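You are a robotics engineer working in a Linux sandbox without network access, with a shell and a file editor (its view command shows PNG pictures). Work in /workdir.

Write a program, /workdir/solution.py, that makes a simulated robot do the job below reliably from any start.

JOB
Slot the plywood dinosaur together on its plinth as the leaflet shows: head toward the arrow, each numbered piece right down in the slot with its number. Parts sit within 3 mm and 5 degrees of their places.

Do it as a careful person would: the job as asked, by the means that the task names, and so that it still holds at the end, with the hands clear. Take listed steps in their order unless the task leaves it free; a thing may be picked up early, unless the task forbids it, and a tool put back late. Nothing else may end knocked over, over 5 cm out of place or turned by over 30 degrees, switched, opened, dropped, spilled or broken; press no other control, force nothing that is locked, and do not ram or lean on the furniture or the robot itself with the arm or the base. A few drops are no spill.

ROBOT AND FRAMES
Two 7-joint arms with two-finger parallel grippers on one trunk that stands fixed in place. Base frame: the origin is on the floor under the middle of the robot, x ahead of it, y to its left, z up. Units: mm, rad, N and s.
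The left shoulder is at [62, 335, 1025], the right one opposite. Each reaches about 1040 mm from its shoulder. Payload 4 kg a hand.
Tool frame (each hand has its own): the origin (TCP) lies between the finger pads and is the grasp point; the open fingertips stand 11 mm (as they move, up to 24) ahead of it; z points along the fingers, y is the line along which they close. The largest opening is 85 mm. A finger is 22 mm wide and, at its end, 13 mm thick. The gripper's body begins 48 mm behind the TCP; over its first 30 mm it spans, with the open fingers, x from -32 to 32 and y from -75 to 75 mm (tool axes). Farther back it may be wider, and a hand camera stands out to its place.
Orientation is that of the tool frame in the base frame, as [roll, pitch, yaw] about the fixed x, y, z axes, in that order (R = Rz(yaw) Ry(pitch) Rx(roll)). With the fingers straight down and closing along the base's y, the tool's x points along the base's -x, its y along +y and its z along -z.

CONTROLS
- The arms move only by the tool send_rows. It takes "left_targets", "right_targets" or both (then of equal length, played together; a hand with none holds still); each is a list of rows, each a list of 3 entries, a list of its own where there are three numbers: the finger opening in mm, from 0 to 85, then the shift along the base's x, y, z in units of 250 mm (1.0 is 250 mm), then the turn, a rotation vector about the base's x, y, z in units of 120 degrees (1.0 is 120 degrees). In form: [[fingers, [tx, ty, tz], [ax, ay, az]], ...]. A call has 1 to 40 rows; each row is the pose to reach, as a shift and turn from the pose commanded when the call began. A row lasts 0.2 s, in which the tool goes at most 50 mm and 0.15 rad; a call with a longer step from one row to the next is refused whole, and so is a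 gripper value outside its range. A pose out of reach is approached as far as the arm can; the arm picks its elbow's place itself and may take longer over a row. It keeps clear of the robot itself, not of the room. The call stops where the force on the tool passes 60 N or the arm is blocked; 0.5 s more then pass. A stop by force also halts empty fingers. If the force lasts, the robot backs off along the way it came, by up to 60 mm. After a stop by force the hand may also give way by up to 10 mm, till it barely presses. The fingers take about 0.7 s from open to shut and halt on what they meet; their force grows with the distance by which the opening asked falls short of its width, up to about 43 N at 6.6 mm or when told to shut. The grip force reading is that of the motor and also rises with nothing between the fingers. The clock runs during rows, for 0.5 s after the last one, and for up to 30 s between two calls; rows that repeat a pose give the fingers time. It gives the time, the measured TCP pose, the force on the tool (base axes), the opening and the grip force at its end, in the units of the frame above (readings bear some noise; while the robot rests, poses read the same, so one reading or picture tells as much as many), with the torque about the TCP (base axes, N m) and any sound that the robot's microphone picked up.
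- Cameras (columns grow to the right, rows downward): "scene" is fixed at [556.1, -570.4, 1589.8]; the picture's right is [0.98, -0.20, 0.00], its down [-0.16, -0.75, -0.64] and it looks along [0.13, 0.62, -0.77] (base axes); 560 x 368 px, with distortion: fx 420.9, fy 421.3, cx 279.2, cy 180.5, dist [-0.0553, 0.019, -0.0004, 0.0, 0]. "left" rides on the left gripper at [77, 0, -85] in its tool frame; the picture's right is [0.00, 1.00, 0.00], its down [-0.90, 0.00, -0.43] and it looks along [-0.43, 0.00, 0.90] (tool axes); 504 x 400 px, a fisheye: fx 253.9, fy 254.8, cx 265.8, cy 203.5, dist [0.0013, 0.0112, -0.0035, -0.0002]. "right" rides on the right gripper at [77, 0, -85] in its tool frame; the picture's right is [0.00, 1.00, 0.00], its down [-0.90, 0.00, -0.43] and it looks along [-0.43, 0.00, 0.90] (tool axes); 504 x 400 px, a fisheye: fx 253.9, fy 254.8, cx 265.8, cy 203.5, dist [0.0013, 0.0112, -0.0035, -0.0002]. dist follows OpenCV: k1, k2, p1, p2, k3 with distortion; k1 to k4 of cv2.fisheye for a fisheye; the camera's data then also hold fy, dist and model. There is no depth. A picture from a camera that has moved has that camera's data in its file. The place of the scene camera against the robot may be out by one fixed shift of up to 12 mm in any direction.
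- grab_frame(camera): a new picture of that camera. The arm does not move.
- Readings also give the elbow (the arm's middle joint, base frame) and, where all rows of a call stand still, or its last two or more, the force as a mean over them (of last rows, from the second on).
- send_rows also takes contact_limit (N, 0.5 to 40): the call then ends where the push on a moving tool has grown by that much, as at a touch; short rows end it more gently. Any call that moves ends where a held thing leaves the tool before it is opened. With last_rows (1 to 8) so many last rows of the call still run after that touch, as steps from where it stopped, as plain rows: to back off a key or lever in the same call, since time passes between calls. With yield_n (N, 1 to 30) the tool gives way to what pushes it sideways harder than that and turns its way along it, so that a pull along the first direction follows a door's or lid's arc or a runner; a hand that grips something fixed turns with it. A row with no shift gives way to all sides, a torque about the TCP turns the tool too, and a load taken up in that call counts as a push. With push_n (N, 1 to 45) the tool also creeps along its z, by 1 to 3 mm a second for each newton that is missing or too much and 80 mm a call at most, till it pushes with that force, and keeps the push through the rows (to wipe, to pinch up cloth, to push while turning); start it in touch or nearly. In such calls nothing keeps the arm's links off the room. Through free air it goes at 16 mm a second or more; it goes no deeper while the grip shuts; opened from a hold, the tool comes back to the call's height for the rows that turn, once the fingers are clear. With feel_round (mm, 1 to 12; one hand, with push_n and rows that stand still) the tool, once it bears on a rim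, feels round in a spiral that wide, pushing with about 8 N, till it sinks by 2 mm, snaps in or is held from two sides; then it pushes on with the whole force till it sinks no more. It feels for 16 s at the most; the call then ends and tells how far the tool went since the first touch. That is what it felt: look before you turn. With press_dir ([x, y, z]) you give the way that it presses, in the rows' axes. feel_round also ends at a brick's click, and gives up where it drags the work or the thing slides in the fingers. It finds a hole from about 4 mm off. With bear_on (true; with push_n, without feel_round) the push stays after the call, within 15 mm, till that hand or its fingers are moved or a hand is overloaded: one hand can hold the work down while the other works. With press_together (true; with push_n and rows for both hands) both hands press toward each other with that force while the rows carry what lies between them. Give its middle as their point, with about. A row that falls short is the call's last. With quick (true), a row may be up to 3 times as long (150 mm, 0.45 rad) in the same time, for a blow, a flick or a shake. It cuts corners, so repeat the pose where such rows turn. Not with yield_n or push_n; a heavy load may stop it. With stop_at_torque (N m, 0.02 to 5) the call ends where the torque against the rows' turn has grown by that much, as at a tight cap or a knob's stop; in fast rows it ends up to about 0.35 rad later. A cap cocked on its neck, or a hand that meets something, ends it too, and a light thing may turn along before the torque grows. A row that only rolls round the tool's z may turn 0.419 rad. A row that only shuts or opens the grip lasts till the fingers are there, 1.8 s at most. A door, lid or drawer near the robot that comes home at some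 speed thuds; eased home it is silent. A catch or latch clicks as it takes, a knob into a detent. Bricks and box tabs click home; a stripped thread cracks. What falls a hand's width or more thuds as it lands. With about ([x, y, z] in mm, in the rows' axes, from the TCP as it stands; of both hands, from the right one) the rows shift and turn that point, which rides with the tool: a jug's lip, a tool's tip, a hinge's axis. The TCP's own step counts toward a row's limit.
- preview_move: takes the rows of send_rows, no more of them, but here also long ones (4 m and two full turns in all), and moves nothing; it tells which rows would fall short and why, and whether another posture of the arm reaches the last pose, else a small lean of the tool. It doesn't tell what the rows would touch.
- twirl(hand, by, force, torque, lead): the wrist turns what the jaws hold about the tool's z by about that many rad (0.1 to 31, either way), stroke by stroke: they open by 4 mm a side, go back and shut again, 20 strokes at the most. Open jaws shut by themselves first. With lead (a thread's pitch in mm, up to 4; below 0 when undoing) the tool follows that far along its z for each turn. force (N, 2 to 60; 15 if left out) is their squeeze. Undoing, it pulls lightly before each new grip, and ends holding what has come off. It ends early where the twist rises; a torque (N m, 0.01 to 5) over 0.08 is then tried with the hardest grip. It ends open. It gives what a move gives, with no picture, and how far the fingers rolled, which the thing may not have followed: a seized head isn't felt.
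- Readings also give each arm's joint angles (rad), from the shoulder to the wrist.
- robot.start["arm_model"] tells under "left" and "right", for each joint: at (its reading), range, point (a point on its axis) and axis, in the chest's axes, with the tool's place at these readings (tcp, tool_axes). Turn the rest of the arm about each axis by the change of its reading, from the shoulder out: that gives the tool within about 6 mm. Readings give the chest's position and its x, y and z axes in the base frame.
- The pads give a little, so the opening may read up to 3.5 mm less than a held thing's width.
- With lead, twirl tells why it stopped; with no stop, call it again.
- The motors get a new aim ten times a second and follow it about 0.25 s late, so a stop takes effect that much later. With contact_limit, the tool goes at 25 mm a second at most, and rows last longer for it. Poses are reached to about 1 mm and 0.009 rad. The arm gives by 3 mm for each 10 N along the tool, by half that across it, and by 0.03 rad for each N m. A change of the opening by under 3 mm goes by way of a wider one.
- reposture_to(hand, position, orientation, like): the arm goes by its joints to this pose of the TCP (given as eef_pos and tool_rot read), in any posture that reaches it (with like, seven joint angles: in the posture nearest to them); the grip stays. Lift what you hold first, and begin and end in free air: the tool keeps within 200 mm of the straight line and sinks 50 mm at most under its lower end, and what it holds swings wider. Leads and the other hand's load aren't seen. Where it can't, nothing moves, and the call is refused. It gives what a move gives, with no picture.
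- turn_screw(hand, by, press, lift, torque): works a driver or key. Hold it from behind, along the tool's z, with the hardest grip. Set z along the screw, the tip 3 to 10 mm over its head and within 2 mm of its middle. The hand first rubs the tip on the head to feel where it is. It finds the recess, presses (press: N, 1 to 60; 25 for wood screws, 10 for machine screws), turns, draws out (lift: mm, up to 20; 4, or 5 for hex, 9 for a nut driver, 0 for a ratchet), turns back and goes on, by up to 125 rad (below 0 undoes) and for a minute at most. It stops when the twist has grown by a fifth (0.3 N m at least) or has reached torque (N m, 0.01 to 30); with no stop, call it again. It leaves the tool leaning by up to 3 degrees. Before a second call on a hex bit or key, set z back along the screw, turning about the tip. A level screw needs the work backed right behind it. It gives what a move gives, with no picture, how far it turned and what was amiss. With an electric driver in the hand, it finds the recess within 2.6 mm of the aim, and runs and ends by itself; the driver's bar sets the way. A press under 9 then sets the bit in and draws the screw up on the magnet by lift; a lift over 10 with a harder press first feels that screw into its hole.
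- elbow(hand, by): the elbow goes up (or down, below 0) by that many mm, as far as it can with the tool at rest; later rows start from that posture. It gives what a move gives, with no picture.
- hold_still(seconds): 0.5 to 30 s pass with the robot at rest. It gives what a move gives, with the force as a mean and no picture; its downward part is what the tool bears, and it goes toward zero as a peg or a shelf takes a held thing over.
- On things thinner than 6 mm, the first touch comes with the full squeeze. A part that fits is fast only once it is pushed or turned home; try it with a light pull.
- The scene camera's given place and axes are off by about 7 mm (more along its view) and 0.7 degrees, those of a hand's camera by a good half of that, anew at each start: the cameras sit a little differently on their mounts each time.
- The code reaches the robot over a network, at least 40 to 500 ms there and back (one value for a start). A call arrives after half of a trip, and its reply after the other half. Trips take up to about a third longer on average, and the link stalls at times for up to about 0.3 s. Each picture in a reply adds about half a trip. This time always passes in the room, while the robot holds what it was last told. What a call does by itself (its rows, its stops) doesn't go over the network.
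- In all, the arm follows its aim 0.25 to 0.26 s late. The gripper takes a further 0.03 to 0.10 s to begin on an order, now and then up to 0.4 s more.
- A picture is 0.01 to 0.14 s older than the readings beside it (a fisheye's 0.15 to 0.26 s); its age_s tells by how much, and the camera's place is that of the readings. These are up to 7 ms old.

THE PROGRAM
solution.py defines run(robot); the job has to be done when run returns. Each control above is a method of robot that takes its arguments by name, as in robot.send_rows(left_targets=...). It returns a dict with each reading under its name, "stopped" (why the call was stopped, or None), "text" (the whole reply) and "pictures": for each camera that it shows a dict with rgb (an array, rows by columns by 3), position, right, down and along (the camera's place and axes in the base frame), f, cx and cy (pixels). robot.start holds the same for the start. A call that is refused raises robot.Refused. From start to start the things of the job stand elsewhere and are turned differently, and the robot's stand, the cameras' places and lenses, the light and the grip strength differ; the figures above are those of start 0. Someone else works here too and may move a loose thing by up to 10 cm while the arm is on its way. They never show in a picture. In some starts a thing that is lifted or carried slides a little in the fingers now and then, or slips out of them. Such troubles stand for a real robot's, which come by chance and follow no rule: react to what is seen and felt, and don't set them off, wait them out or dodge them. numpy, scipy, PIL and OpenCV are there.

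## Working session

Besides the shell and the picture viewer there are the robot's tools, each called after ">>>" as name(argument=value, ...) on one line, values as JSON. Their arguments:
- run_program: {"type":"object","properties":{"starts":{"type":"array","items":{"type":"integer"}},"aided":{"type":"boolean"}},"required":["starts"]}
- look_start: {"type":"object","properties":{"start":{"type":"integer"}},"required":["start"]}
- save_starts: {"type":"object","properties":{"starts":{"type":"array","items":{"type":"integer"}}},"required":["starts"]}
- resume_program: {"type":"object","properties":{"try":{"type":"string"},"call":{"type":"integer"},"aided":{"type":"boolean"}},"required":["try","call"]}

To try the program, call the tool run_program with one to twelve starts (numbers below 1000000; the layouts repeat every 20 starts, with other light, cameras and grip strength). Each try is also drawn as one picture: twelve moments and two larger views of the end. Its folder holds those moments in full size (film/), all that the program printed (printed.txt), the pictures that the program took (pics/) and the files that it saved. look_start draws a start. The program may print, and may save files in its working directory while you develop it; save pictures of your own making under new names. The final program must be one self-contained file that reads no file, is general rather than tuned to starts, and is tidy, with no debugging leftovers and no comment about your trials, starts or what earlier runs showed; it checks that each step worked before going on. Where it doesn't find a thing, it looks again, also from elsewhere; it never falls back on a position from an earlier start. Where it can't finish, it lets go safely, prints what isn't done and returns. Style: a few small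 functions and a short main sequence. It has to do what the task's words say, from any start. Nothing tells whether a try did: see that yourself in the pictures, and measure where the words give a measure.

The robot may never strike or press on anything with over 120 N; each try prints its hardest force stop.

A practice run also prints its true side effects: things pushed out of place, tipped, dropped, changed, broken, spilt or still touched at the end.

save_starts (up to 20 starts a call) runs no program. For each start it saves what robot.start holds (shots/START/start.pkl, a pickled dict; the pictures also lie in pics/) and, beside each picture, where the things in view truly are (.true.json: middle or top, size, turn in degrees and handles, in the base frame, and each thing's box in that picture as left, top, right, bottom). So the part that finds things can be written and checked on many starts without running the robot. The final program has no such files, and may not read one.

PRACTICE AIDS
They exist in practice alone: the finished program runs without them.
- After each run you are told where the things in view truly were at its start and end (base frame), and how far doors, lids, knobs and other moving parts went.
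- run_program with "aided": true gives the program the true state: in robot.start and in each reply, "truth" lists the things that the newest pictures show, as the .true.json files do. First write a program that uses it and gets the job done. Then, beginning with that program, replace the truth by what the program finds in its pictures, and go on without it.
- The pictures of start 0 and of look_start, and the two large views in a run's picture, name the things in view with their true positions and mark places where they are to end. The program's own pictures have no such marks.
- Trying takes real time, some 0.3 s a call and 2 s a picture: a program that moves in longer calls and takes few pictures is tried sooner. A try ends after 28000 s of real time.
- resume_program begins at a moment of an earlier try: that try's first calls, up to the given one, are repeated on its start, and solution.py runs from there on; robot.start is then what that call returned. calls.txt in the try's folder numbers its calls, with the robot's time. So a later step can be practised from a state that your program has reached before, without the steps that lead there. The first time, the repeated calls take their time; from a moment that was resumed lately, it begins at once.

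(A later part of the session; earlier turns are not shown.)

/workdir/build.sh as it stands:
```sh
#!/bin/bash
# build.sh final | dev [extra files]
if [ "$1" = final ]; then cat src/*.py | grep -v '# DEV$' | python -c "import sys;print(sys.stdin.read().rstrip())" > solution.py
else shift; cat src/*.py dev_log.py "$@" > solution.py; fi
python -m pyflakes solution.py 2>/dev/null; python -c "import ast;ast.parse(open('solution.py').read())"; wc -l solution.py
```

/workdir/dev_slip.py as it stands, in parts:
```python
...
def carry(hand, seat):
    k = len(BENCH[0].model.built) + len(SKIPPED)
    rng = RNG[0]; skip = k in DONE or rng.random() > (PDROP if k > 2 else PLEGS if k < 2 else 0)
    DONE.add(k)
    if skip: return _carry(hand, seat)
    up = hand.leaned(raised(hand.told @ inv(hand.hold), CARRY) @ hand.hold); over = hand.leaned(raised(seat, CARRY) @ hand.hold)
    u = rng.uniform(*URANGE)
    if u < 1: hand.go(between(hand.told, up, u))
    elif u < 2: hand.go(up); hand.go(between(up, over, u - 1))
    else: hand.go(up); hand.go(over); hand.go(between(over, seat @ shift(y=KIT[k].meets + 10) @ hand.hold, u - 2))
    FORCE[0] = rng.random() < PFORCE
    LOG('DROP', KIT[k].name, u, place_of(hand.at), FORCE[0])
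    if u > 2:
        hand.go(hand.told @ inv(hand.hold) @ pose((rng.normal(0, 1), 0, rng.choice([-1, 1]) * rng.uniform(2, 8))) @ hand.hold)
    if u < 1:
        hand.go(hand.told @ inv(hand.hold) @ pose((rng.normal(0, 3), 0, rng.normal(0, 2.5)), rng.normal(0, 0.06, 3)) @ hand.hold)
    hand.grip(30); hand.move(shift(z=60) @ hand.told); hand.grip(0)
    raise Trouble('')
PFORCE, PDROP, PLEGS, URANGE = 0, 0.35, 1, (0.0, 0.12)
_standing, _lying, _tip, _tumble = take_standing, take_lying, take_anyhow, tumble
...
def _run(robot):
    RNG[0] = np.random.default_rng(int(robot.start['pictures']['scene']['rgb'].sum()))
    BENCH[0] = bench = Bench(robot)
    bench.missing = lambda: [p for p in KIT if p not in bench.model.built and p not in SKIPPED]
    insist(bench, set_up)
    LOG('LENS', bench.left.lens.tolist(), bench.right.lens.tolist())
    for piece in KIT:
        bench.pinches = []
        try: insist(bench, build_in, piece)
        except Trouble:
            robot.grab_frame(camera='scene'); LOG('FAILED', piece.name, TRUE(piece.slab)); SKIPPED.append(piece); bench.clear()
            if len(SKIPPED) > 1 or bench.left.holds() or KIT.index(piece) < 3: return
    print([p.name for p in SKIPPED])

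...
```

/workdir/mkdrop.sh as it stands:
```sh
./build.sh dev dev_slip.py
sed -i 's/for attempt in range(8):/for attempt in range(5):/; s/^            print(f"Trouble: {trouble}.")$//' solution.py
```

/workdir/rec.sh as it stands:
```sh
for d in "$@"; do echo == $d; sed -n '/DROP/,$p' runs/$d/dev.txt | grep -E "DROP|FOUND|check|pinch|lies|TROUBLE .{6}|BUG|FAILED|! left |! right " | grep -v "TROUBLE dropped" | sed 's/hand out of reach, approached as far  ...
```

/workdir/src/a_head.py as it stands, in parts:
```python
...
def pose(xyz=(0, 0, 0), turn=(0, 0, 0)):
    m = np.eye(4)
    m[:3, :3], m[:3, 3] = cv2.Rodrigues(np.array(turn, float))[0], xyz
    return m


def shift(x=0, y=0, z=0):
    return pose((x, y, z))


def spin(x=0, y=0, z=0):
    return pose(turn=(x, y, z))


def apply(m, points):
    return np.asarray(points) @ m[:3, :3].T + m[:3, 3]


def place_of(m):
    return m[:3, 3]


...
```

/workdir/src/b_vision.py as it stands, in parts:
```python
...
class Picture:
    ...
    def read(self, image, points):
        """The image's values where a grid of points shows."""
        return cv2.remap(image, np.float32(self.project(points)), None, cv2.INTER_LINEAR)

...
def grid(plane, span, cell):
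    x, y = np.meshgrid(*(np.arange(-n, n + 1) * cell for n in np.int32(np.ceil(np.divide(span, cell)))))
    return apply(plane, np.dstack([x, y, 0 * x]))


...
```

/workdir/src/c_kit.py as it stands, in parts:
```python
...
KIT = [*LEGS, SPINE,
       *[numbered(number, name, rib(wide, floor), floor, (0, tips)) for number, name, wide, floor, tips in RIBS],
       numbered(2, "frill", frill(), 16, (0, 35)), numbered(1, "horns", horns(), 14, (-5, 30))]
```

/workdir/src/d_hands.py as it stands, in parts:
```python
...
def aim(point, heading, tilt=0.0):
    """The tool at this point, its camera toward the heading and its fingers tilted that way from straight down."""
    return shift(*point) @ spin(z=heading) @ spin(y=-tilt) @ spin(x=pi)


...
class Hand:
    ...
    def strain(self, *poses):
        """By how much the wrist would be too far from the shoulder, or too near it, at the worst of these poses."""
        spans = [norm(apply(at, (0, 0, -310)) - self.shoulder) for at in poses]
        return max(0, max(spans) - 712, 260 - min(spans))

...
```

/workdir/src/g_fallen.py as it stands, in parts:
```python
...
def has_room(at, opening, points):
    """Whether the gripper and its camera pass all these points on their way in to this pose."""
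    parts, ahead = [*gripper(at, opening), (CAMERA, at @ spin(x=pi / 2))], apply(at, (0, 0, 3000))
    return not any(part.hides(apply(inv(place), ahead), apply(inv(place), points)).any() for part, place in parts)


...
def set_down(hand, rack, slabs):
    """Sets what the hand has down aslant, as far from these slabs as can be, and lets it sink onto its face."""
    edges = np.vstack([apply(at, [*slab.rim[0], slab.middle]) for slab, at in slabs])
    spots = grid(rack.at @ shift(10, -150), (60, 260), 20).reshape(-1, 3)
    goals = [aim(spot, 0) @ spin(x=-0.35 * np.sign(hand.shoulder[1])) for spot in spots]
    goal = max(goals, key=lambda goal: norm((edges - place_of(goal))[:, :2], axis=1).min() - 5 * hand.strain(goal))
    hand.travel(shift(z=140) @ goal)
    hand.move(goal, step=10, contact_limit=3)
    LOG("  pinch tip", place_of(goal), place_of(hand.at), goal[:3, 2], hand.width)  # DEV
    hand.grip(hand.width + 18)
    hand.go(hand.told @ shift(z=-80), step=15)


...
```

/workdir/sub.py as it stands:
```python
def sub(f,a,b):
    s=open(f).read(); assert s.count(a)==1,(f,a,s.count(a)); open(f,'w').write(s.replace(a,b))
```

```bash
cd /workdir && ./rec.sh 042_start72 042_start62 042_start44 | cut -c1-130 | grep -v "  check" | head -120
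```

```text
== 042_start72
212 DROP fore legs 0.05 [755.6 238.3 851.8] False
265   FOUND? 0.76 [756.3  267.84 794.63] [-0.75  0.66 -0.  ] ('true', [755.0, 267.0, 794.0], 49)
304 DROP hind legs 0.08 [754.7 127.5 853.4] False
373   FOUND? 0.54 [692.49 -31.13 761.9 ] [-0.   -0.01  1.  ] ('true', [692.0, -32.0, 761.0], 90)
387   FOUND? 0.47 [692.24 -30.91 761.22] [-0.01  0.    1.  ] ('true', [692.0, -32.0, 761.0], 90)
429   FOUND? 0.63 [692.64 -31.17 761.8 ] [-0. -0.  1.] ('true', [692.0, -32.0, 761.0], 90)
433   pinch left 64.0 [ 0.24 -0.04 -0.97] [0.   0.25 0.97] [ 0.   89.23  3.81] 0
439   pinched 64.2 [ 0.32  0.06 -0.17] [0.2, -0.4, 2.2]
444   pinch tip [743.  34. 755.] [743.1  33.5 785.9] [ 0.   -0.34 -0.94] 64.2
446 TROUBLE "the fallen hind legs can't be taken well as it rests")
516   FOUND? 0.74 [697.35  30.03 761.44] [-0.02 -0.01 -1.  ] ('true', [698.0, 29.0, 760.0], 91)
520   pinch left 40.53 [ 0.   -0.27 -0.96] [-0.25  0.03  0.97] [ 7.6  66.95  1.47] 0
526   pinched 43.1 [ 0.3  -0.55 -0.63] [0.8, -0.3, 0.7]
531   in pinch 0.66 [-0.95 -0.26  0.  ] [ 0.   -0.    0.36]
539   lies [519.21 180.   743.  ] ('true', [519.0, 180.0, 743.0], 90)
615 DROP shoulder rib (3) 0.09 [588.1 116.8 839.5] False
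675 DROP chest rib (4) 0.01 [700.1 355.1 837.7] False
914 DROP horns (1) 0.0 [699.1 210.1 814.6] False
967   FOUND? 0.86 [665.9  206.55 759.99] [-0.02 -0.03  1.  ] ('true', [666.0, 206.0, 758.0], 90)
971   pinch left 30.06 [-0.21  0.04 -0.98] [-0.02  0.25  0.97] [-0.01 27.29  0.41] 0
977   pinched 30.6 [ 0.02 -0.45 -2.68] [1.0, -1.3, 3.5]
982   in pinch 0.67 [ 0.45 -2.31  0.  ] [ 0.    0.   -0.17]
991   lies [504.75 180.   743.  ] ('true', [503.0, 181.0, 743.0], 90)
== 042_start62
178 DROP fore legs 0.01 [753.7 237.3 846.6] False
233 DROP hind legs 0.08 [754.5 128.  852.7] False
327 DROP shoulder rib (3) 0.02 [587.1 117.8 828.8] False
384   FOUND? 0.93 [618.39  85.81 759.54] [0.03 0.03 1.  ] ('true', [619.0, 86.0, 758.0], 90)
388   pinch left 11.03 [ 0.02 -0.04 -1.  ] [0. 0. 1.] [-24.92  -6.5   -0.3 ] 0
394   pinched 11.5 [ 0.46 -0.36 -0.32] [-0.3, -0.7, 0.3]
399   pinch tip [621.  94. 755.] [621.   90.2 793.3] [ 0.   -0.34 -0.94] 11.7
401 TROUBLE "the fallen shoulder rib (3) can't be taken well as it rests")
451   FOUND? 0.93 [658.87 100.8  758.87] [0.01 0.   1.  ] ('true', [659.0, 101.0, 758.0], 90)
455   pinch left 59.5 [ 0.   -0.01 -1.  ] [0. 0. 1.] [-0.04  6.39  4.88] 0
462   pinched 60.1 [-0.23 -0.14 -0.79] [0.0, -0.3, -0.6]
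467   pinch tip [621.  94. 755.] [621.4  94.2 785.8] [ 0.   -0.34 -0.94] 60.1
469 TROUBLE "the fallen shoulder rib (3) can't be taken well as it rests")
519   FOUND? 0.93 [644.24  84.95 758.58] [0.01 0.02 1.  ] ('true', [645.0, 85.0, 758.0], 90)
523   pinch left 11.1 [ 0.26 -0.04 -0.96] [-0.03  0.25  0.97] [24.35  2.9  -0.29] 0
529   pinched 11.5 [ 2.65  0.47 -2.82] [0.1, 0.1, 4.9]
534   pinch tip [621.  95. 755.] [619.9  95.3 783.1] [ 0.   -0.34 -0.94] 0.0
536 TROUBLE "the fallen shoulder rib (3) can't be taken well as it rests")
586   FOUND? 0.79 [650.81  62.03 760.03] [-0.06 -0.01 -1.  ] ('true', [651.0, 62.0, 759.0], 91)
590   pinch left 59.8 [ 0.25 -0.   -0.97] [-0.01  0.25  0.97] [ 0.16 -3.78  6.78] 0
596   pinched 0.1 [ 2.94 -0.18 -7.38] [-3.1, 2.7, 11.0]
597 TROUBLE 'the fingers missed the shoulder rib (3)')
598 FAILED shoulder rib (3) ('true', [668.0, 46.0, 757.0], 80)
619 TROUBLE "the model or the chest rib (4) isn't where it should be")
731 DROP loin rib (7) 0.09 [586.  262.8 832.6] False
819 DROP small tail bone (9) 0.07 [586.9 190.9 821.8] False
880 DROP frill (2) 0.11 [755.7 351.8 832.9] False
937 DROP horns (1) 0.09 [698.6 209.3 826.2] False
== 042_start44
134 DROP fore legs 0.08 [753.7  89.6 852.5] False
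190 DROP hind legs 0.05 [754.3 -17.1 845.1] False
193    ! left : row 1 (row 1: joint 4 at its end (1 is at the shoulder); short by 29.0 mm and 0.0 rad)
334 DROP belly rib (5) 0.07 [698.1 -31.7 851.5] False
391   FOUND? 0.7 [667.64 -33.7  760.23] [ 0.   -0.03  1.  ] ('true', [668.0, -34.0, 758.0], 90)
395   pinch left 28.49 [-0.02 -0.24 -0.97] [0.24 0.07 0.97] [-10.3   47.18   0.29] 0
401   pinched 28.4 [ 1.02 -1.16 -1.98] [-0.1, -0.1, 3.1]
406   in pinch 0.35 [ 0.69 -1.89  0.  ] [-0.   -0.   -1.45]
414   lies [511.51 180.   743.  ] ('true', [512.0, 180.0, 743.0], 90)
523 DROP large tail bone (8) 0.07 [698.2 115.1 824. ] False
576   FOUND? 0.77 [717.18 103.99 761.04] [0.01 0.02 1.  ] ('true', [718.0, 104.0, 758.0], 90)
580   pinch left 46.2 [ 0.02 -0.01 -1.  ] [0. 0. 1.] [-5.53 23.07  2.33] 0
586   pinched 46.4 [0.28 0.81 0.08] [-0.4, -0.4, -0.3]
591   in pinch 0.63 [-0.53 -0.14  0.  ] [-0.    0.   -5.17]
600   lies [508.47 180.   743.  ] ('true', [508.0, 181.0, 743.0], 90)
643 DROP small tail bone (9) 0.05 [587.5  40.3 819.6] False
703 DROP frill (2) 0.04 [754.8 201.1 825.4] False
```

```bash
cd /workdir && python - <<'E'
from sub import sub
sub('src/g_fallen.py','''    """Sets what the hand has down aslant, as far from these slabs as can be, and lets it sink onto its face."""
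    edges = np.vstack([apply(at, [*slab.rim[0], slab.middle]) for slab, at in slabs])
    spots = grid(rack.at @ shift(10, -150), (60, 260), 20).reshape(-1, 3)
    goals = [aim(spot, 0) @ spin(x=-0.35 * np.sign(hand.shoulder[1])) for spot in spots]
    goal = max(goals, key=lambda goal: norm((edges - place_of(goal))[:, :2], axis=1).min() - 5 * hand.strain(goal))
''','''    """Sets what the hand has down sideways and aslant, far from these slabs, and lets it sink onto its face."""
    def merit(goal):
        free = has_room(shift(z=25) @ goal, hand.width + 18, edges)
        return norm((edges - place_of(goal))[:, :2], axis=1).min() - 5 * hand.strain(goal) + 100 * free

    edges = np.vstack([apply(at, [*slab.rim[0], slab.middle]) for slab, at in slabs])
    spots = grid(rack.at @ shift(10, -150), (60, 260), 20).reshape(-1, 3)
    goal = max((aim(spot, -side * pi / 2) @ spin(x=0.35 * side) for spot, side in product(spots, (1, -1))), key=merit)
''')
s=open('dev_slip.py').read()
s=s.replace("""pose((rng.normal(0, 3), 0, rng.normal(0, 2.5)), rng.normal(0, 0.06, 3))""","""pose((rng.normal(0, 3), 0, np.sign((hand.told @ inv(hand.hold))[0, 2]) * 7), (np.sign((hand.told @ inv(hand.hold))[0, 2]) * 0.15, 0, 0))""")
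s=s.replace("0, 0.35, 1, (0.0, 0.12)","1, 1, 0, (0.0, 0.05)")
s=s.replace("    for piece in KIT:\n","    for piece in KIT[:4]:\n")
open('dev_slip.py','w').write(s)
E
./mkdrop.sh
```

```text
1366 solution.py
```

>>> run_program(starts=[62,44,53], aided=true)

```text
start 62: the program ran to its end; ended at 1039 s after 444 calls; force stops 0; side effects: none; picture: runs/043_start62/film.png
truly, at the start (base frame, mm): model plinth middle [706.0, -144.0, 749.0], turned 62.0 degrees; fore leg piece middle [755.0, 229.0, 790.0], turned -90.0 degrees; hind leg piece middle [755.0, 117.0, 790.0], turned -90.0 degrees; dinosaur spine middle [643.0, 225.0, 772.0], turned -90.0 degrees; horn piece middle [699.0, 196.0, 779.0], turned -90.0 degrees; neck frill middle [755.0, 343.0, 780.0], turned -90.0 degrees; shoulder rib middle [587.0, 109.0, 776.0], turned -90.0 degrees; chest rib middle [699.0, 347.0, 781.0], turned -90.0 degrees; belly rib middle [699.0, 111.0, 785.0], turned -90.0 degrees; flank rib middle [587.0, 347.0, 778.0], turned -90.0 degrees; loin rib middle [587.0, 255.0, 773.0], turned -90.0 degrees; large tail bone middle [699.0, 257.0, 769.0], turned -90.0 degrees; small tail bone middle [587.0, 183.0, 767.0], turned -90.0 degrees; green plug middle [562.0, 516.0, 746.0], turned 180.0 degrees; blue plug middle [605.0, 538.0, 746.0], turned 180.0 degrees; planet gear middle [596.0, -380.0, 747.0], turned -90.0 degrees
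truly, at the end (base frame, mm): model plinth middle [620.0, -61.0, 749.0], turned -135.0 degrees; fore leg piece middle [665.0, -16.0, 789.0], turned -45.0 degrees; hind leg piece middle [576.0, -106.0, 789.0], turned -45.0 degrees; dinosaur spine middle [620.0, -62.0, 824.0], turned -135.0 degrees; horn piece middle [699.0, 196.0, 779.0], turned -90.0 degrees; neck frill middle [755.0, 343.0, 780.0], turned -90.0 degrees; shoulder rib middle [650.0, -31.0, 830.0], turned 135.0 degrees; chest rib middle [699.0, 347.0, 781.0], turned -90.0 degrees; belly rib middle [699.0, 111.0, 785.0], turned -90.0 degrees; flank rib middle [587.0, 347.0, 778.0], turned -90.0 degrees; loin rib middle [587.0, 255.0, 773.0], turned -90.0 degrees; large tail bone middle [699.0, 257.0, 769.0], turned -90.0 degrees; small tail bone middle [587.0, 183.0, 767.0], turned -90.0 degrees; planet gear middle [596.0, -380.0, 747.0], turned -90.0 degrees; plywood dinosaur leaflet middle [969.0, 12.0, 873.0], turned -96.0 degrees; ring gear middle [611.0, -500.0, 747.0], turned -90.0 degrees
[]

start 44: the program ran to its end; ended at 805 s after 404 calls; force stops 0; side effects: none; picture: runs/043_start44/film.png
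truly, at the start (base frame, mm): model plinth middle [733.0, -311.0, 749.0], turned -168.0 degrees; fore leg piece middle [755.0, 79.0, 790.0], turned -90.0 degrees; hind leg piece middle [755.0, -33.0, 790.0], turned -90.0 degrees; dinosaur spine middle [643.0, 75.0, 772.0], turned -90.0 degrees; horn piece middle [699.0, 46.0, 779.0], turned -90.0 degrees; neck frill middle [755.0, 193.0, 780.0], turned -90.0 degrees; shoulder rib middle [587.0, -41.0, 776.0], turned -90.0 degrees; chest rib middle [699.0, 197.0, 781.0], turned -90.0 degrees; belly rib middle [699.0, -39.0, 785.0], turned -90.0 degrees; flank rib middle [587.0, 197.0, 778.0], turned -90.0 degrees; loin rib middle [587.0, 105.0, 773.0], turned -90.0 degrees; large tail bone middle [699.0, 107.0, 769.0], turned -90.0 degrees; small tail bone middle [587.0, 33.0, 767.0], turned -90.0 degrees; planet gear middle [596.0, -530.0, 747.0], turned -90.0 degrees; green plug middle [562.0, 366.0, 746.0], turned 180.0 degrees; planet gear middle [681.0, -535.0, 747.0], turned -83.0 degrees
truly, at the end (base frame, mm): model plinth middle [622.0, -211.0, 749.0], turned -133.0 degrees; fore leg piece middle [665.0, -164.0, 789.0], turned -43.0 degrees; hind leg piece middle [579.0, -256.0, 789.0], turned -43.0 degrees; dinosaur spine middle [621.0, -211.0, 824.0], turned -133.0 degrees; horn piece middle [699.0, 46.0, 779.0], turned -90.0 degrees; neck frill middle [755.0, 193.0, 780.0], turned -90.0 degrees; shoulder rib middle [650.0, -180.0, 830.0], turned 137.0 degrees; chest rib middle [699.0, 197.0, 781.0], turned -90.0 degrees; belly rib middle [699.0, -39.0, 785.0], turned -90.0 degrees; flank rib middle [587.0, 197.0, 778.0], turned -90.0 degrees; loin rib middle [587.0, 105.0, 773.0], turned -90.0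 degrees; large tail bone middle [699.0, 107.0, 769.0], turned -90.0 degrees; small tail bone middle [587.0, 33.0, 767.0], turned -90.0 degrees; plywood dinosaur leaflet middle [976.0, -253.0, 873.0], turned -88.0 degrees; planet gear middle [681.0, -535.0, 747.0], turned -83.0 degrees; planet gear middle [596.0, -530.0, 747.0], turned -90.0 degrees
[]

start 53: the program ran to its end; ended at 901 s after 429 calls; force stops 0; side effects: none; picture: runs/043_start53/film.png
truly, at the start (base frame, mm): model plinth middle [627.0, -223.0, 749.0], turned 73.0 degrees; fore leg piece middle [755.0, 129.0, 790.0], turned -90.0 degrees; hind leg piece middle [755.0, 17.0, 790.0], turned -90.0 degrees; dinosaur spine middle [643.0, 125.0, 772.0], turned -90.0 degrees; horn piece middle [699.0, 96.0, 779.0], turned -90.0 degrees; neck frill middle [755.0, 243.0, 780.0], turned -90.0 degrees; shoulder rib middle [587.0, 9.0, 776.0], turned -90.0 degrees; chest rib middle [699.0, 247.0, 781.0], turned -90.0 degrees; belly rib middle [699.0, 11.0, 785.0], turned -90.0 degrees; flank rib middle [587.0, 247.0, 778.0], turned -90.0 degrees; loin rib middle [587.0, 155.0, 773.0], turned -90.0 degrees; large tail bone middle [699.0, 157.0, 769.0], turned -90.0 degrees; small tail bone middle [587.0, 83.0, 767.0], turned -90.0 degrees; green plug middle [562.0, 416.0, 746.0], turned 180.0 degrees; blue plug middle [605.0, 438.0, 746.0], turned 180.0 degrees; yellow plug middle [691.0, 406.0, 746.0], turned 180.0 degrees
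truly, at the end (base frame, mm): model plinth middle [621.0, -158.0, 749.0], turned -134.0 degrees; fore leg piece middle [665.0, -113.0, 789.0], turned -44.0 degrees; hind leg piece middle [578.0, -203.0, 789.0], turned -44.0 degrees; dinosaur spine middle [621.0, -159.0, 824.0], turned -134.0 degrees; horn piece middle [699.0, 96.0, 779.0], turned -90.0 degrees; neck frill middle [755.0, 243.0, 780.0], turned -90.0 degrees; shoulder rib middle [650.0, -128.0, 830.0], turned 136.0 degrees; chest rib middle [699.0, 247.0, 781.0], turned -90.0 degrees; belly rib middle [699.0, 11.0, 785.0], turned -90.0 degrees; flank rib middle [587.0, 247.0, 778.0], turned -90.0 degrees; loin rib middle [587.0, 155.0, 773.0], turned -90.0 degrees; large tail bone middle [699.0, 157.0, 769.0], turned -90.0 degrees; small tail bone middle [587.0, 83.0, 767.0], turned -90.0 degrees; plywood dinosaur leaflet middle [901.0, -209.0, 873.0], turned -96.0 degrees; planet gear middle [681.0, -485.0, 747.0], turned -83.0 degrees; planet gear middle [596.0, -480.0, 747.0], turned -90.0 degrees
[]
```

```bash
cd /workdir && ./rec.sh 043_start62 043_start44 043_start53 | cut -c1-130 | head -60; ./build.sh final; awk 'length>120' solution.py; grep -nE "LOG|DEV|TRUE|SNAP|truth|open\(" solution.py; cp solution.py old/final_v11.py; cp -r src old/src_v11
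```

```text
== 043_start62
271 DROP shoulder rib (3) 0.01 [586.1 115.3 826.6] True
328   FOUND? 0.95 [625.08 108.   759.22] [-0.03  0.03 -1.  ] ('true', [626.0, 108.0, 758.0], 90)
328   pinch left 11.03 [ 0.03 -0.03 -1.  ] [0. 0. 1.] [-24.92  -6.5   -0.3 ] 0
334   pinched 11.1 [ 0.65  0.26 -0.1 ] [0.0, -0.6, 0.2]
339   pinch tip [621.  94. 755.] [620.6  94.7 782.5] [ 0.34  0.   -0.94] 11.1
341 TROUBLE "the fallen shoulder rib (3) can't be taken well as it rests")
391   FOUND? 0.77 [650.72  55.96 760.79] [-0.01  0.06  1.  ] ('true', [651.0, 56.0, 760.0], 87)
395   pinch left 11.03 [ 0.   -0.06 -1.  ] [0. 0. 1.] [-24.92  -6.5   -0.3 ] 0
401   pinched 10.9 [-0.87  0.74 -0.43] [0.2, -0.4, 0.1]
406   in pinch 0.77 [0.79 2.58 0.  ] [-0.   -0.    2.25]
414   lies [508.45 180.   743.  ] ('true', [508.0, 181.0, 743.0], 90)
443   check [-0.16  0.42  0.31] [-0.07  0.11 -0.35]
== 043_start44
227 DROP shoulder rib (3) 0.01 [587.7 -31.8 827.8] True
284   FOUND? 0.74 [628.3  -40.5  759.96] [0.04 0.04 1.  ] ('true', [629.0, -41.0, 758.0], 90)
284   pinch left 11.03 [ 0.04 -0.05 -1.  ] [0. 0. 1.] [-24.92  -6.5   -0.3 ] 0
291   pinched 11.1 [ 0.05 -0.57 -0.33] [-0.5, 0.1, 1.5]
296   pinch tip [621. -56. 755.] [620.9 -56.9 782.5] [ 0.34  0.   -0.94] 11.1
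298 TROUBLE "the fallen shoulder rib (3) can't be taken well as it rests")
348   FOUND? 0.62 [652.39 -95.95 760.18] [-0.03  0.07  1.  ] ('true', [652.0, -96.0, 760.0], 86)
352   pinch left 11.03 [ 0.02 -0.07 -1.  ] [0. 0. 1.] [-24.92  -6.5   -0.3 ] 0
359   pinched 11.2 [-0.65 -0.34 -1.93] [-1.0, 0.4, 3.2]
364   in pinch 0.71 [0.15 3.6  0.  ] [0.  0.  1.5]
372   lies [508.95 180.   743.  ] ('true', [511.0, 181.0, 743.0], 90)
403   check [-0.3   0.2   0.12] [ 0.05 -0.   -0.36]
== 043_start53
256 DROP shoulder rib (3) 0.03 [586.9  17.1 830.1] True
313   FOUND? 0.94 [622.82  19.07 759.12] [-0.03  0.02 -1.  ] ('true', [623.0, 19.0, 758.0], 90)
313   pinch left 11.03 [ 0.02 -0.03 -1.  ] [0. 0. 1.] [-24.92  -6.5   -0.3 ] 0
319   pinched 11.2 [-0.23  0.23 -0.33] [0.4, 0.2, 0.1]
324   pinch tip [623.2   14.85 755.  ] [622.6  14.7 782.6] [ 0.34  0.   -0.94] 11.2
326 TROUBLE "the fallen shoulder rib (3) can't be taken well as it rests")
376   FOUND? 0.94 [651.44 -23.25 760.82] [-0.  0.  1.] ('true', [652.0, -25.0, 758.0], 90)
380   pinch left 11.03 [ 0. -0. -1.] [0. 0. 1.] [-24.92  -6.5   -0.3 ] 0
386   pinched 11.2 [-0.5  -0.34  0.5 ] [0.1, 0.3, -0.5]
391   in pinch 0.67 [0.49 1.94 0.  ] [0.   0.   0.47]
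399   lies [508.45 180.   743.  ] ('true', [508.0, 181.0, 743.0], 90)
428   check [-0.29  0.31  0.23] [ 0.01  0.19 -0.45]
1219 solution.py
```

>>> run_program(starts=[240,241,242,243,244,245,246,247,248,249])

```text
start 240: the program ran to its end; ended at 1680 s after 764 calls; force stops 0; side effects: none; picture: runs/044_start240/film.png
truly, at the start (base frame, mm): model plinth middle [697.0, -93.0, 749.0], turned 154.0 degrees; fore leg piece middle [755.0, 179.0, 790.0], turned -90.0 degrees; hind leg piece middle [755.0, 67.0, 790.0], turned -90.0 degrees; dinosaur spine middle [643.0, 175.0, 772.0], turned -90.0 degrees; horn piece middle [699.0, 146.0, 779.0], turned -90.0 degrees; neck frill middle [755.0, 293.0, 780.0], turned -90.0 degrees; shoulder rib middle [587.0, 59.0, 776.0], turned -90.0 degrees; chest rib middle [699.0, 297.0, 781.0], turned -90.0 degrees; belly rib middle [699.0, 61.0, 785.0], turned -90.0 degrees; flank rib middle [587.0, 297.0, 778.0], turned -90.0 degrees; loin rib middle [587.0, 205.0, 773.0], turned -90.0 degrees; large tail bone middle [699.0, 207.0, 769.0], turned -90.0 degrees; small tail bone middle [587.0, 133.0, 767.0], turned -90.0 degrees; green plug middle [562.0, 466.0, 746.0], turned 180.0 degrees; planet gear middle [596.0, -430.0, 747.0], turned -90.0 degrees; blue plug middle [605.0, 488.0, 746.0], turned 180.0 degrees
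truly, at the end (base frame, mm): model plinth middle [626.0, -106.0, 749.0], turned -136.0 degrees; fore leg piece middle [671.0, -62.0, 789.0], turned -46.0 degrees; hind leg piece middle [581.0, -150.0, 789.0], turned -46.0 degrees; dinosaur spine middle [626.0, -107.0, 824.0], turned -136.0 degrees; horn piece middle [704.0, -30.0, 846.0], turned -46.0 degrees; neck frill middle [689.0, -45.0, 842.0], turned -46.0 degrees; shoulder rib middle [656.0, -77.0, 830.0], turned -46.0 degrees; chest rib middle [641.0, -91.0, 828.0], turned 134.0 degrees; belly rib middle [626.0, -106.0, 826.0], turned -46.0 degrees; flank rib middle [611.0, -121.0, 831.0], turned -46.0 degrees; loin rib middle [596.0, -135.0, 833.0], turned -46.0 degrees; large tail bone middle [564.0, -167.0, 826.0], turned -46.0 degrees; small tail bone middle [548.0, -182.0, 821.0], turned -46.0 degrees; green plug middle [562.0, 466.0, 746.0], turned 180.0 degrees; planet gear middle [596.0, -430.0, 747.0], turned -90.0 degrees; blue plug middle [605.0, 488.0, 746.0], turned 180.0 degrees
Trouble: the left hand was stopped on its way.
Trouble: the fallen chest rib (4) can't be taken well as it rests.
The dinosaur is complete.

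start 241: the program ran to its end; ended at 1092 s after 520 calls; force stops 0; side effects: none; picture: runs/044_start241/film.png
truly, at the start (base frame, mm): model plinth middle [671.0, -275.0, 749.0], turned -45.0 degrees; fore leg piece middle [755.0, 79.0, 790.0], turned -90.0 degrees; hind leg piece middle [755.0, -33.0, 790.0], turned -90.0 degrees; dinosaur spine middle [643.0, 75.0, 772.0], turned -90.0 degrees; horn piece middle [699.0, 46.0, 779.0], turned -90.0 degrees; neck frill middle [755.0, 193.0, 780.0], turned -90.0 degrees; shoulder rib middle [587.0, -41.0, 776.0], turned -90.0 degrees; chest rib middle [699.0, 197.0, 781.0], turned -90.0 degrees; belly rib middle [699.0, -39.0, 785.0], turned -90.0 degrees; flank rib middle [587.0, 197.0, 778.0], turned -90.0 degrees; loin rib middle [587.0, 105.0, 773.0], turned -90.0 degrees; large tail bone middle [699.0, 107.0, 769.0], turned -90.0 degrees; small tail bone middle [587.0, 33.0, 767.0], turned -90.0 degrees; green plug middle [562.0, 366.0, 746.0], turned 180.0 degrees; blue plug middle [605.0, 388.0, 746.0], turned 180.0 degrees; planet gear middle [596.0, -530.0, 747.0], turned -90.0 degrees
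truly, at the end (base frame, mm): model plinth middle [623.0, -213.0, 749.0], turned -127.0 degrees; fore leg piece middle [661.0, -163.0, 789.0], turned -37.0 degrees; hind leg piece middle [585.0, -263.0, 789.0], turned -37.0 degrees; dinosaur spine middle [622.0, -214.0, 824.0], turned -127.0 degrees; horn piece middle [688.0, -126.0, 846.0], turned -38.0 degrees; neck frill middle [675.0, -143.0, 842.0], turned -37.0 degrees; shoulder rib middle [648.0, -179.0, 830.0], turned -37.0 degrees; chest rib middle [635.0, -196.0, 828.0], turned -37.0 degrees; belly rib middle [623.0, -213.0, 826.0], turned -37.0 degrees; flank rib middle [610.0, -230.0, 831.0], turned -37.0 degrees; loin rib middle [598.0, -246.0, 833.0], turned -37.0 degrees; large tail bone middle [571.0, -283.0, 826.0], turned -37.0 degrees; small tail bone middle [557.0, -300.0, 821.0], turned -37.0 degrees; green plug middle [562.0, 366.0, 746.0], turned 180.0 degrees; blue plug middle [605.0, 388.0, 746.0], turned 180.0 degrees; red plug middle [648.0, 402.0, 746.0], turned 180.0 degrees
The dinosaur is complete.

start 242: the program ran to its end; ended at 1114 s after 538 calls; force stops 0; side effects: none; picture: runs/044_start242/film.png
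truly, at the start (base frame, mm): model plinth middle [706.0, -144.0, 749.0], turned 62.0 degrees; fore leg piece middle [755.0, 229.0, 790.0], turned -90.0 degrees; hind leg piece middle [755.0, 117.0, 790.0], turned -90.0 degrees; dinosaur spine middle [643.0, 225.0, 772.0], turned -90.0 degrees; horn piece middle [699.0, 196.0, 779.0], turned -90.0 degrees; neck frill middle [755.0, 343.0, 780.0], turned -90.0 degrees; shoulder rib middle [587.0, 109.0, 776.0], turned -90.0 degrees; chest rib middle [699.0, 347.0, 781.0], turned -90.0 degrees; belly rib middle [699.0, 111.0, 785.0], turned -90.0 degrees; flank rib middle [587.0, 347.0, 778.0], turned -90.0 degrees; loin rib middle [587.0, 255.0, 773.0], turned -90.0 degrees; large tail bone middle [699.0, 257.0, 769.0], turned -90.0 degrees; small tail bone middle [587.0, 183.0, 767.0], turned -90.0 degrees; green plug middle [562.0, 516.0, 746.0], turned 180.0 degrees; blue plug middle [605.0, 538.0, 746.0], turned 180.0 degrees; yellow plug middle [691.0, 506.0, 746.0], turned 180.0 degrees
truly, at the end (base frame, mm): model plinth middle [625.0, -61.0, 749.0], turned -135.0 degrees; fore leg piece middle [670.0, -17.0, 789.0], turned -45.0 degrees; hind leg piece middle [581.0, -106.0, 789.0], turned -45.0 degrees; dinosaur spine middle [620.0, 227.0, 758.0], turned -96.0 degrees; horn piece middle [699.0, 196.0, 779.0], turned -90.0 degrees; neck frill middle [755.0, 343.0, 780.0], turned -90.0 degrees; shoulder rib middle [582.0, 109.0, 776.0], turned -90.0 degrees; chest rib middle [699.0, 347.0, 781.0], turned -90.0 degrees; belly rib middle [699.0, 111.0, 785.0], turned -90.0 degrees; flank rib middle [587.0, 347.0, 778.0], turned -90.0 degrees; loin rib middle [583.0, 254.0, 774.0], turned -90.0 degrees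; large tail bone middle [699.0, 257.0, 769.0], turned -90.0 degrees; small tail bone middle [590.0, 179.0, 767.0], turned -90.0 degrees; planet gear middle [596.0, -380.0, 747.0], turned -90.0 degrees; green plug middle [562.0, 516.0, 746.0], turned 180.0 degrees; ring gear middle [611.0, -500.0, 747.0], turned -90.0 degrees
Trouble: the right hand was stopped on its way.
Trouble: the right hand was stopped on its way.
Trouble: the model or the spine isn't where it should be.
Trouble: the model or the spine isn't where it should be.
Trouble: the model or the spine isn't where it should be.
Trouble: the model or the spine isn't where it should be.
Trouble: the model or the spine isn't where it should be.
Trouble: the model or the spine isn't where it should be.
Giving up: the same step went wrong eight times.
Not in place: spine, shoulder rib (3), chest rib (4), belly rib (5), flank rib (6), loin rib (7), large tail bone (8), small tail bone (9), frill (2), horns (1).

start 243: the program ran to its end; ended at 1069 s after 568 calls; force stops 0; side effects: none; picture: runs/044_start243/film.png
truly, at the start (base frame, mm): model plinth middle [653.0, -310.0, 749.0], turned -23.0 degrees; fore leg piece middle [755.0, 129.0, 790.0], turned -90.0 degrees; hind leg piece middle [755.0, 17.0, 790.0], turned -90.0 degrees; dinosaur spine middle [643.0, 125.0, 772.0], turned -90.0 degrees; horn piece middle [699.0, 96.0, 779.0], turned -90.0 degrees; neck frill middle [755.0, 243.0, 780.0], turned -90.0 degrees; shoulder rib middle [587.0, 9.0, 776.0], turned -90.0 degrees; chest rib middle [699.0, 247.0, 781.0], turned -90.0 degrees; belly rib middle [699.0, 11.0, 785.0], turned -90.0 degrees; flank rib middle [587.0, 247.0, 778.0], turned -90.0 degrees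; loin rib middle [587.0, 155.0, 773.0], turned -90.0 degrees; large tail bone middle [699.0, 157.0, 769.0], turned -90.0 degrees; small tail bone middle [587.0, 83.0, 767.0], turned -90.0 degrees; planet gear middle [596.0, -480.0, 747.0], turned -90.0 degrees; planet gear middle [681.0, -485.0, 747.0], turned -83.0 degrees; green plug middle [562.0, 416.0, 746.0], turned 180.0 degrees
truly, at the end (base frame, mm): model plinth middle [618.0, -164.0, 749.0], turned -131.0 degrees; fore leg piece middle [659.0, -116.0, 789.0], turned -41.0 degrees; hind leg piece middle [577.0, -212.0, 789.0], turned -41.0 degrees; dinosaur spine middle [617.0, -165.0, 824.0], turned -131.0 degrees; horn piece middle [689.0, -81.0, 846.0], turned -40.0 degrees; neck frill middle [675.0, -98.0, 842.0], turned -40.0 degrees; shoulder rib middle [645.0, -132.0, 830.0], turned -41.0 degrees; chest rib middle [632.0, -148.0, 828.0], turned -41.0 degrees; belly rib middle [618.0, -164.0, 826.0], turned -41.0 degrees; flank rib middle [604.0, -180.0, 831.0], turned -41.0 degrees; loin rib middle [591.0, -196.0, 833.0], turned -41.0 degrees; large tail bone middle [561.0, -230.0, 826.0], turned -41.0 degrees; small tail bone middle [547.0, -247.0, 821.0], turned -40.0 degrees; planet gear middle [596.0, -480.0, 747.0], turned -90.0 degrees; planet gear middle [681.0, -485.0, 747.0], turned -83.0 degrees; ring gear middle [611.0, -600.0, 747.0], turned -90.0 degrees
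The dinosaur is complete.

start 244: the program ran to its end; ended at 904 s after 502 calls; force stops 0; side effects: none; picture: runs/044_start244/film.png
truly, at the start (base frame, mm): model plinth middle [733.0, -311.0, 749.0], turned -168.0 degrees; fore leg piece middle [755.0, 79.0, 790.0], turned -90.0 degrees; hind leg piece middle [755.0, -33.0, 790.0], turned -90.0 degrees; dinosaur spine middle [643.0, 75.0, 772.0], turned -90.0 degrees; horn piece middle [699.0, 46.0, 779.0], turned -90.0 degrees; neck frill middle [755.0, 193.0, 780.0], turned -90.0 degrees; shoulder rib middle [587.0, -41.0, 776.0], turned -90.0 degrees; chest rib middle [699.0, 197.0, 781.0], turned -90.0 degrees; belly rib middle [699.0, -39.0, 785.0], turned -90.0 degrees; flank rib middle [587.0, 197.0, 778.0], turned -90.0 degrees; loin rib middle [587.0, 105.0, 773.0], turned -90.0 degrees; large tail bone middle [699.0, 107.0, 769.0], turned -90.0 degrees; small tail bone middle [587.0, 33.0, 767.0], turned -90.0 degrees; planet gear middle [596.0, -530.0, 747.0], turned -90.0 degrees; green plug middle [562.0, 366.0, 746.0], turned 180.0 degrees; blue plug middle [605.0, 388.0, 746.0], turned 180.0 degrees
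truly, at the end (base frame, mm): model plinth middle [625.0, -208.0, 749.0], turned -134.0 degrees; fore leg piece middle [669.0, -163.0, 789.0], turned -44.0 degrees; hind leg piece middle [581.0, -253.0, 789.0], turned -44.0 degrees; dinosaur spine middle [624.0, -209.0, 824.0], turned -134.0 degrees; horn piece middle [701.0, -130.0, 846.0], turned -44.0 degrees; neck frill middle [686.0, -145.0, 842.0], turned -44.0 degrees; shoulder rib middle [654.0, -178.0, 830.0], turned -44.0 degrees; chest rib middle [640.0, -193.0, 828.0], turned -44.0 degrees; belly rib middle [625.0, -208.0, 826.0], turned -44.0 degrees; flank rib middle [610.0, -223.0, 831.0], turned -44.0 degrees; loin rib middle [596.0, -238.0, 833.0], turned -44.0 degrees; large tail bone middle [564.0, -270.0, 826.0], turned -44.0 degrees; small tail bone middle [549.0, -286.0, 821.0], turned -44.0 degrees; planet gear middle [596.0, -530.0, 747.0], turned -90.0 degrees; planet gear middle [681.0, -535.0, 747.0], turned -83.0 degrees; ring gear middle [611.0, -650.0, 747.0], turned -90.0 degrees
The dinosaur is complete.

start 245: the program ran to its end; ended at 1004 s after 556 calls; force stops 0; side effects: none; picture: runs/044_start245/film.png
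truly, at the start (base frame, mm): model plinth middle [750.0, -267.0, 749.0], turned 44.0 degrees; fore leg piece middle [755.0, 129.0, 790.0], turned -90.0 degrees; hind leg piece middle [755.0, 17.0, 790.0], turned -90.0 degrees; dinosaur spine middle [643.0, 125.0, 772.0], turned -90.0 degrees; horn piece middle [699.0, 96.0, 779.0], turned -90.0 degrees; neck frill middle [755.0, 243.0, 780.0], turned -90.0 degrees; shoulder rib middle [587.0, 9.0, 776.0], turned -90.0 degrees; chest rib middle [699.0, 247.0, 781.0], turned -90.0 degrees; belly rib middle [699.0, 11.0, 785.0], turned -90.0 degrees; flank rib middle [587.0, 247.0, 778.0], turned -90.0 degrees; loin rib middle [587.0, 155.0, 773.0], turned -90.0 degrees; large tail bone middle [699.0, 157.0, 769.0], turned -90.0 degrees; small tail bone middle [587.0, 83.0, 767.0], turned -90.0 degrees; green plug middle [562.0, 416.0, 746.0], turned 180.0 degrees; blue plug middle [605.0, 438.0, 746.0], turned 180.0 degrees; planet gear middle [596.0, -480.0, 747.0], turned -90.0 degrees
truly, at the end (base frame, mm): model plinth middle [625.0, -154.0, 749.0], turned -128.0 degrees; fore leg piece middle [664.0, -104.0, 789.0], turned -38.0 degrees; hind leg piece middle [586.0, -203.0, 789.0], turned -38.0 degrees; dinosaur spine middle [624.0, -154.0, 824.0], turned -129.0 degrees; horn piece middle [693.0, -69.0, 846.0], turned -39.0 degrees; neck frill middle [679.0, -86.0, 842.0], turned -38.0 degrees; shoulder rib middle [651.0, -121.0, 830.0], turned -39.0 degrees; chest rib middle [638.0, -137.0, 828.0], turned -39.0 degrees; belly rib middle [625.0, -154.0, 826.0], turned -39.0 degrees; flank rib middle [612.0, -170.0, 831.0], turned -39.0 degrees; loin rib middle [599.0, -186.0, 833.0], turned -39.0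 degrees; large tail bone middle [570.0, -222.0, 826.0], turned -39.0 degrees; small tail bone middle [557.0, -239.0, 821.0], turned -39.0 degrees; planet gear middle [596.0, -480.0, 747.0], turned -90.0 degrees; planet gear middle [681.0, -485.0, 747.0], turned -83.0 degrees; ring gear middle [611.0, -600.0, 747.0], turned -90.0 degrees
The dinosaur is complete.

start 246: the program ran to its end; ended at 1121 s after 524 calls; force stops 0; side effects: none; picture: runs/044_start246/film.png
truly, at the start (base frame, mm): model plinth middle [645.0, -292.0, 749.0], turned -27.0 degrees; fore leg piece middle [755.0, 129.0, 790.0], turned -90.0 degrees; hind leg piece middle [755.0, 17.0, 790.0], turned -90.0 degrees; dinosaur spine middle [643.0, 125.0, 772.0], turned -90.0 degrees; horn piece middle [699.0, 96.0, 779.0], turned -90.0 degrees; neck frill middle [755.0, 243.0, 780.0], turned -90.0 degrees; shoulder rib middle [587.0, 9.0, 776.0], turned -90.0 degrees; chest rib middle [699.0, 247.0, 781.0], turned -90.0 degrees; belly rib middle [699.0, 11.0, 785.0], turned -90.0 degrees; flank rib middle [587.0, 247.0, 778.0], turned -90.0 degrees; loin rib middle [587.0, 155.0, 773.0], turned -90.0 degrees; large tail bone middle [699.0, 157.0, 769.0], turned -90.0 degrees; small tail bone middle [587.0, 83.0, 767.0], turned -90.0 degrees; green plug middle [562.0, 416.0, 746.0], turned 180.0 degrees
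truly, at the end (base frame, mm): model plinth middle [621.0, -160.0, 749.0], turned -131.0 degrees; fore leg piece middle [663.0, -112.0, 789.0], turned -41.0 degrees; hind leg piece middle [580.0, -208.0, 789.0], turned -41.0 degrees; dinosaur spine middle [621.0, -161.0, 824.0], turned -131.0 degrees; horn piece middle [693.0, -78.0, 846.0], turned -41.0 degrees; neck frill middle [679.0, -94.0, 842.0], turned -41.0 degrees; shoulder rib middle [649.0, -128.0, 830.0], turned -41.0 degrees; chest rib middle [635.0, -144.0, 828.0], turned -41.0 degrees; belly rib middle [622.0, -160.0, 826.0], turned -41.0 degrees; flank rib middle [608.0, -176.0, 831.0], turned -42.0 degrees; loin rib middle [594.0, -192.0, 833.0], turned -41.0 degrees; large tail bone middle [565.0, -226.0, 826.0], turned -41.0 degrees; small tail bone middle [550.0, -242.0, 821.0], turned -41.0 degrees; green plug middle [562.0, 416.0, 746.0], turned 180.0 degrees; blue plug middle [605.0, 438.0, 746.0], turned 180.0 degrees; planet gear middle [596.0, -480.0, 747.0], turned -90.0 degrees
The dinosaur is complete.

start 247: the program ran to its end; ended at 925 s after 543 calls; force stops 0; side effects: none; picture: runs/044_start247/film.png
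truly, at the start (base frame, mm): model plinth middle [649.0, -161.0, 749.0], turned -90.0 degrees; fore leg piece middle [755.0, 179.0, 790.0], turned -90.0 degrees; hind leg piece middle [755.0, 67.0, 790.0], turned -90.0 degrees; dinosaur spine middle [643.0, 175.0, 772.0], turned -90.0 degrees; horn piece middle [699.0, 146.0, 779.0], turned -90.0 degrees; neck frill middle [755.0, 293.0, 780.0], turned -90.0 degrees; shoulder rib middle [587.0, 59.0, 776.0], turned -90.0 degrees; chest rib middle [699.0, 297.0, 781.0], turned -90.0 degrees; belly rib middle [699.0, 61.0, 785.0], turned -90.0 degrees; flank rib middle [587.0, 297.0, 778.0], turned -90.0 degrees; loin rib middle [587.0, 205.0, 773.0], turned -90.0 degrees; large tail bone middle [699.0, 207.0, 769.0], turned -90.0 degrees; small tail bone middle [587.0, 133.0, 767.0], turned -90.0 degrees; green plug middle [562.0, 466.0, 746.0], turned 180.0 degrees; blue plug middle [605.0, 488.0, 746.0], turned 180.0 degrees; red plug middle [648.0, 502.0, 746.0], turned 180.0 degrees
truly, at the end (base frame, mm): model plinth middle [619.0, -116.0, 749.0], turned -128.0 degrees; fore leg piece middle [658.0, -67.0, 789.0], turned -38.0 degrees; hind leg piece middle [580.0, -166.0, 789.0], turned -38.0 degrees; dinosaur spine middle [618.0, -117.0, 824.0], turned -128.0 degrees; horn piece middle [686.0, -31.0, 846.0], turned -38.0 degrees; neck frill middle [673.0, -48.0, 842.0], turned -38.0 degrees; shoulder rib middle [645.0, -83.0, 830.0], turned -38.0 degrees; chest rib middle [632.0, -100.0, 828.0], turned -38.0 degrees; belly rib middle [619.0, -116.0, 826.0], turned -38.0 degrees; flank rib middle [606.0, -132.0, 831.0], turned -39.0 degrees; loin rib middle [593.0, -149.0, 833.0], turned -38.0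 degrees; large tail bone middle [565.0, -184.0, 826.0], turned -39.0 degrees; small tail bone middle [551.0, -202.0, 821.0], turned -38.0 degrees; green plug middle [562.0, 466.0, 746.0], turned 180.0 degrees; planet gear middle [596.0, -430.0, 747.0], turned -90.0 degrees; blue plug middle [605.0, 488.0, 746.0], turned 180.0 degrees
The dinosaur is complete.

start 248: the program ran to its end; ended at 1149 s after 590 calls; force stops 0; side effects: none; picture: runs/044_start248/film.png
truly, at the start (base frame, mm): model plinth middle [689.0, -60.0, 749.0], turned 65.0 degrees; fore leg piece middle [755.0, 229.0, 790.0], turned -90.0 degrees; hind leg piece middle [755.0, 117.0, 790.0], turned -90.0 degrees; dinosaur spine middle [643.0, 225.0, 772.0], turned -90.0 degrees; horn piece middle [699.0, 196.0, 779.0], turned -90.0 degrees; neck frill middle [755.0, 343.0, 780.0], turned -90.0 degrees; shoulder rib middle [587.0, 109.0, 776.0], turned -90.0 degrees; chest rib middle [699.0, 347.0, 781.0], turned -90.0 degrees; belly rib middle [699.0, 111.0, 785.0], turned -90.0 degrees; flank rib middle [587.0, 347.0, 778.0], turned -90.0 degrees; loin rib middle [587.0, 255.0, 773.0], turned -90.0 degrees; large tail bone middle [699.0, 257.0, 769.0], turned -90.0 degrees; small tail bone middle [587.0, 183.0, 767.0], turned -90.0 degrees; green plug middle [562.0, 516.0, 746.0], turned 180.0 degrees; planet gear middle [596.0, -380.0, 747.0], turned -90.0 degrees; blue plug middle [605.0, 538.0, 746.0], turned 180.0 degrees
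truly, at the end (base frame, mm): model plinth middle [628.0, -63.0, 749.0], turned -134.0 degrees; fore leg piece middle [671.0, -18.0, 789.0], turned -44.0 degrees; hind leg piece middle [584.0, -108.0, 789.0], turned -44.0 degrees; dinosaur spine middle [627.0, -64.0, 824.0], turned -134.0 degrees; horn piece middle [703.0, 15.0, 846.0], turned -46.0 degrees; neck frill middle [688.0, 0.0, 842.0], turned -44.0 degrees; shoulder rib middle [657.0, -33.0, 830.0], turned -44.0 degrees; chest rib middle [642.0, -48.0, 828.0], turned -44.0 degrees; belly rib middle [627.0, -63.0, 826.0], turned -44.0 degrees; flank rib middle [613.0, -78.0, 831.0], turned -44.0 degrees; loin rib middle [598.0, -93.0, 833.0], turned -44.0 degrees; large tail bone middle [567.0, -125.0, 826.0], turned -44.0 degrees; small tail bone middle [552.0, -141.0, 821.0], turned -44.0 degrees; planet gear middle [596.0, -380.0, 747.0], turned -90.0 degrees; green plug middle [562.0, 516.0, 746.0], turned 180.0 degrees; ring gear middle [611.0, -500.0, 747.0], turned -90.0 degrees
The dinosaur is complete.

start 249: the program ran to its end; ended at 1019 s after 565 calls; force stops 0; side effects: none; picture: runs/044_start249/film.png
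truly, at the start (base frame, mm): model plinth middle [618.0, -131.0, 749.0], turned 105.0 degrees; fore leg piece middle [755.0, 229.0, 790.0], turned -90.0 degrees; hind leg piece middle [755.0, 117.0, 790.0], turned -90.0 degrees; dinosaur spine middle [643.0, 225.0, 772.0], turned -90.0 degrees; horn piece middle [699.0, 196.0, 779.0], turned -90.0 degrees; neck frill middle [755.0, 343.0, 780.0], turned -90.0 degrees; shoulder rib middle [587.0, 109.0, 776.0], turned -90.0 degrees; chest rib middle [699.0, 347.0, 781.0], turned -90.0 degrees; belly rib middle [699.0, 111.0, 785.0], turned -90.0 degrees; flank rib middle [587.0, 347.0, 778.0], turned -90.0 degrees; loin rib middle [587.0, 255.0, 773.0], turned -90.0 degrees; large tail bone middle [699.0, 257.0, 769.0], turned -90.0 degrees; small tail bone middle [587.0, 183.0, 767.0], turned -90.0 degrees; green plug middle [562.0, 516.0, 746.0], turned 180.0 degrees; planet gear middle [596.0, -380.0, 747.0], turned -90.0 degrees; blue plug middle [605.0, 538.0, 746.0], turned 180.0 degrees
truly, at the end (base frame, mm): model plinth middle [626.0, -64.0, 749.0], turned -136.0 degrees; fore leg piece middle [671.0, -21.0, 789.0], turned -46.0 degrees; hind leg piece middle [580.0, -108.0, 789.0], turned -46.0 degrees; dinosaur spine middle [625.0, -65.0, 824.0], turned -136.0 degrees; horn piece middle [705.0, 11.0, 846.0], turned -47.0 degrees; neck frill middle [689.0, -4.0, 842.0], turned -46.0 degrees; shoulder rib middle [656.0, -35.0, 830.0], turned -46.0 degrees; chest rib middle [641.0, -50.0, 828.0], turned -46.0 degrees; belly rib middle [626.0, -64.0, 826.0], turned -46.0 degrees; flank rib middle [610.0, -79.0, 831.0], turned -47.0 degrees; loin rib middle [595.0, -93.0, 833.0], turned -46.0 degrees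; large tail bone middle [563.0, -124.0, 826.0], turned -46.0 degrees; small tail bone middle [547.0, -139.0, 821.0], turned -47.0 degrees; planet gear middle [596.0, -380.0, 747.0], turned -90.0 degrees; green plug middle [562.0, 516.0, 746.0], turned 180.0 degrees; ring gear middle [611.0, -500.0, 747.0], turned -90.0 degrees
The dinosaur is complete.
```

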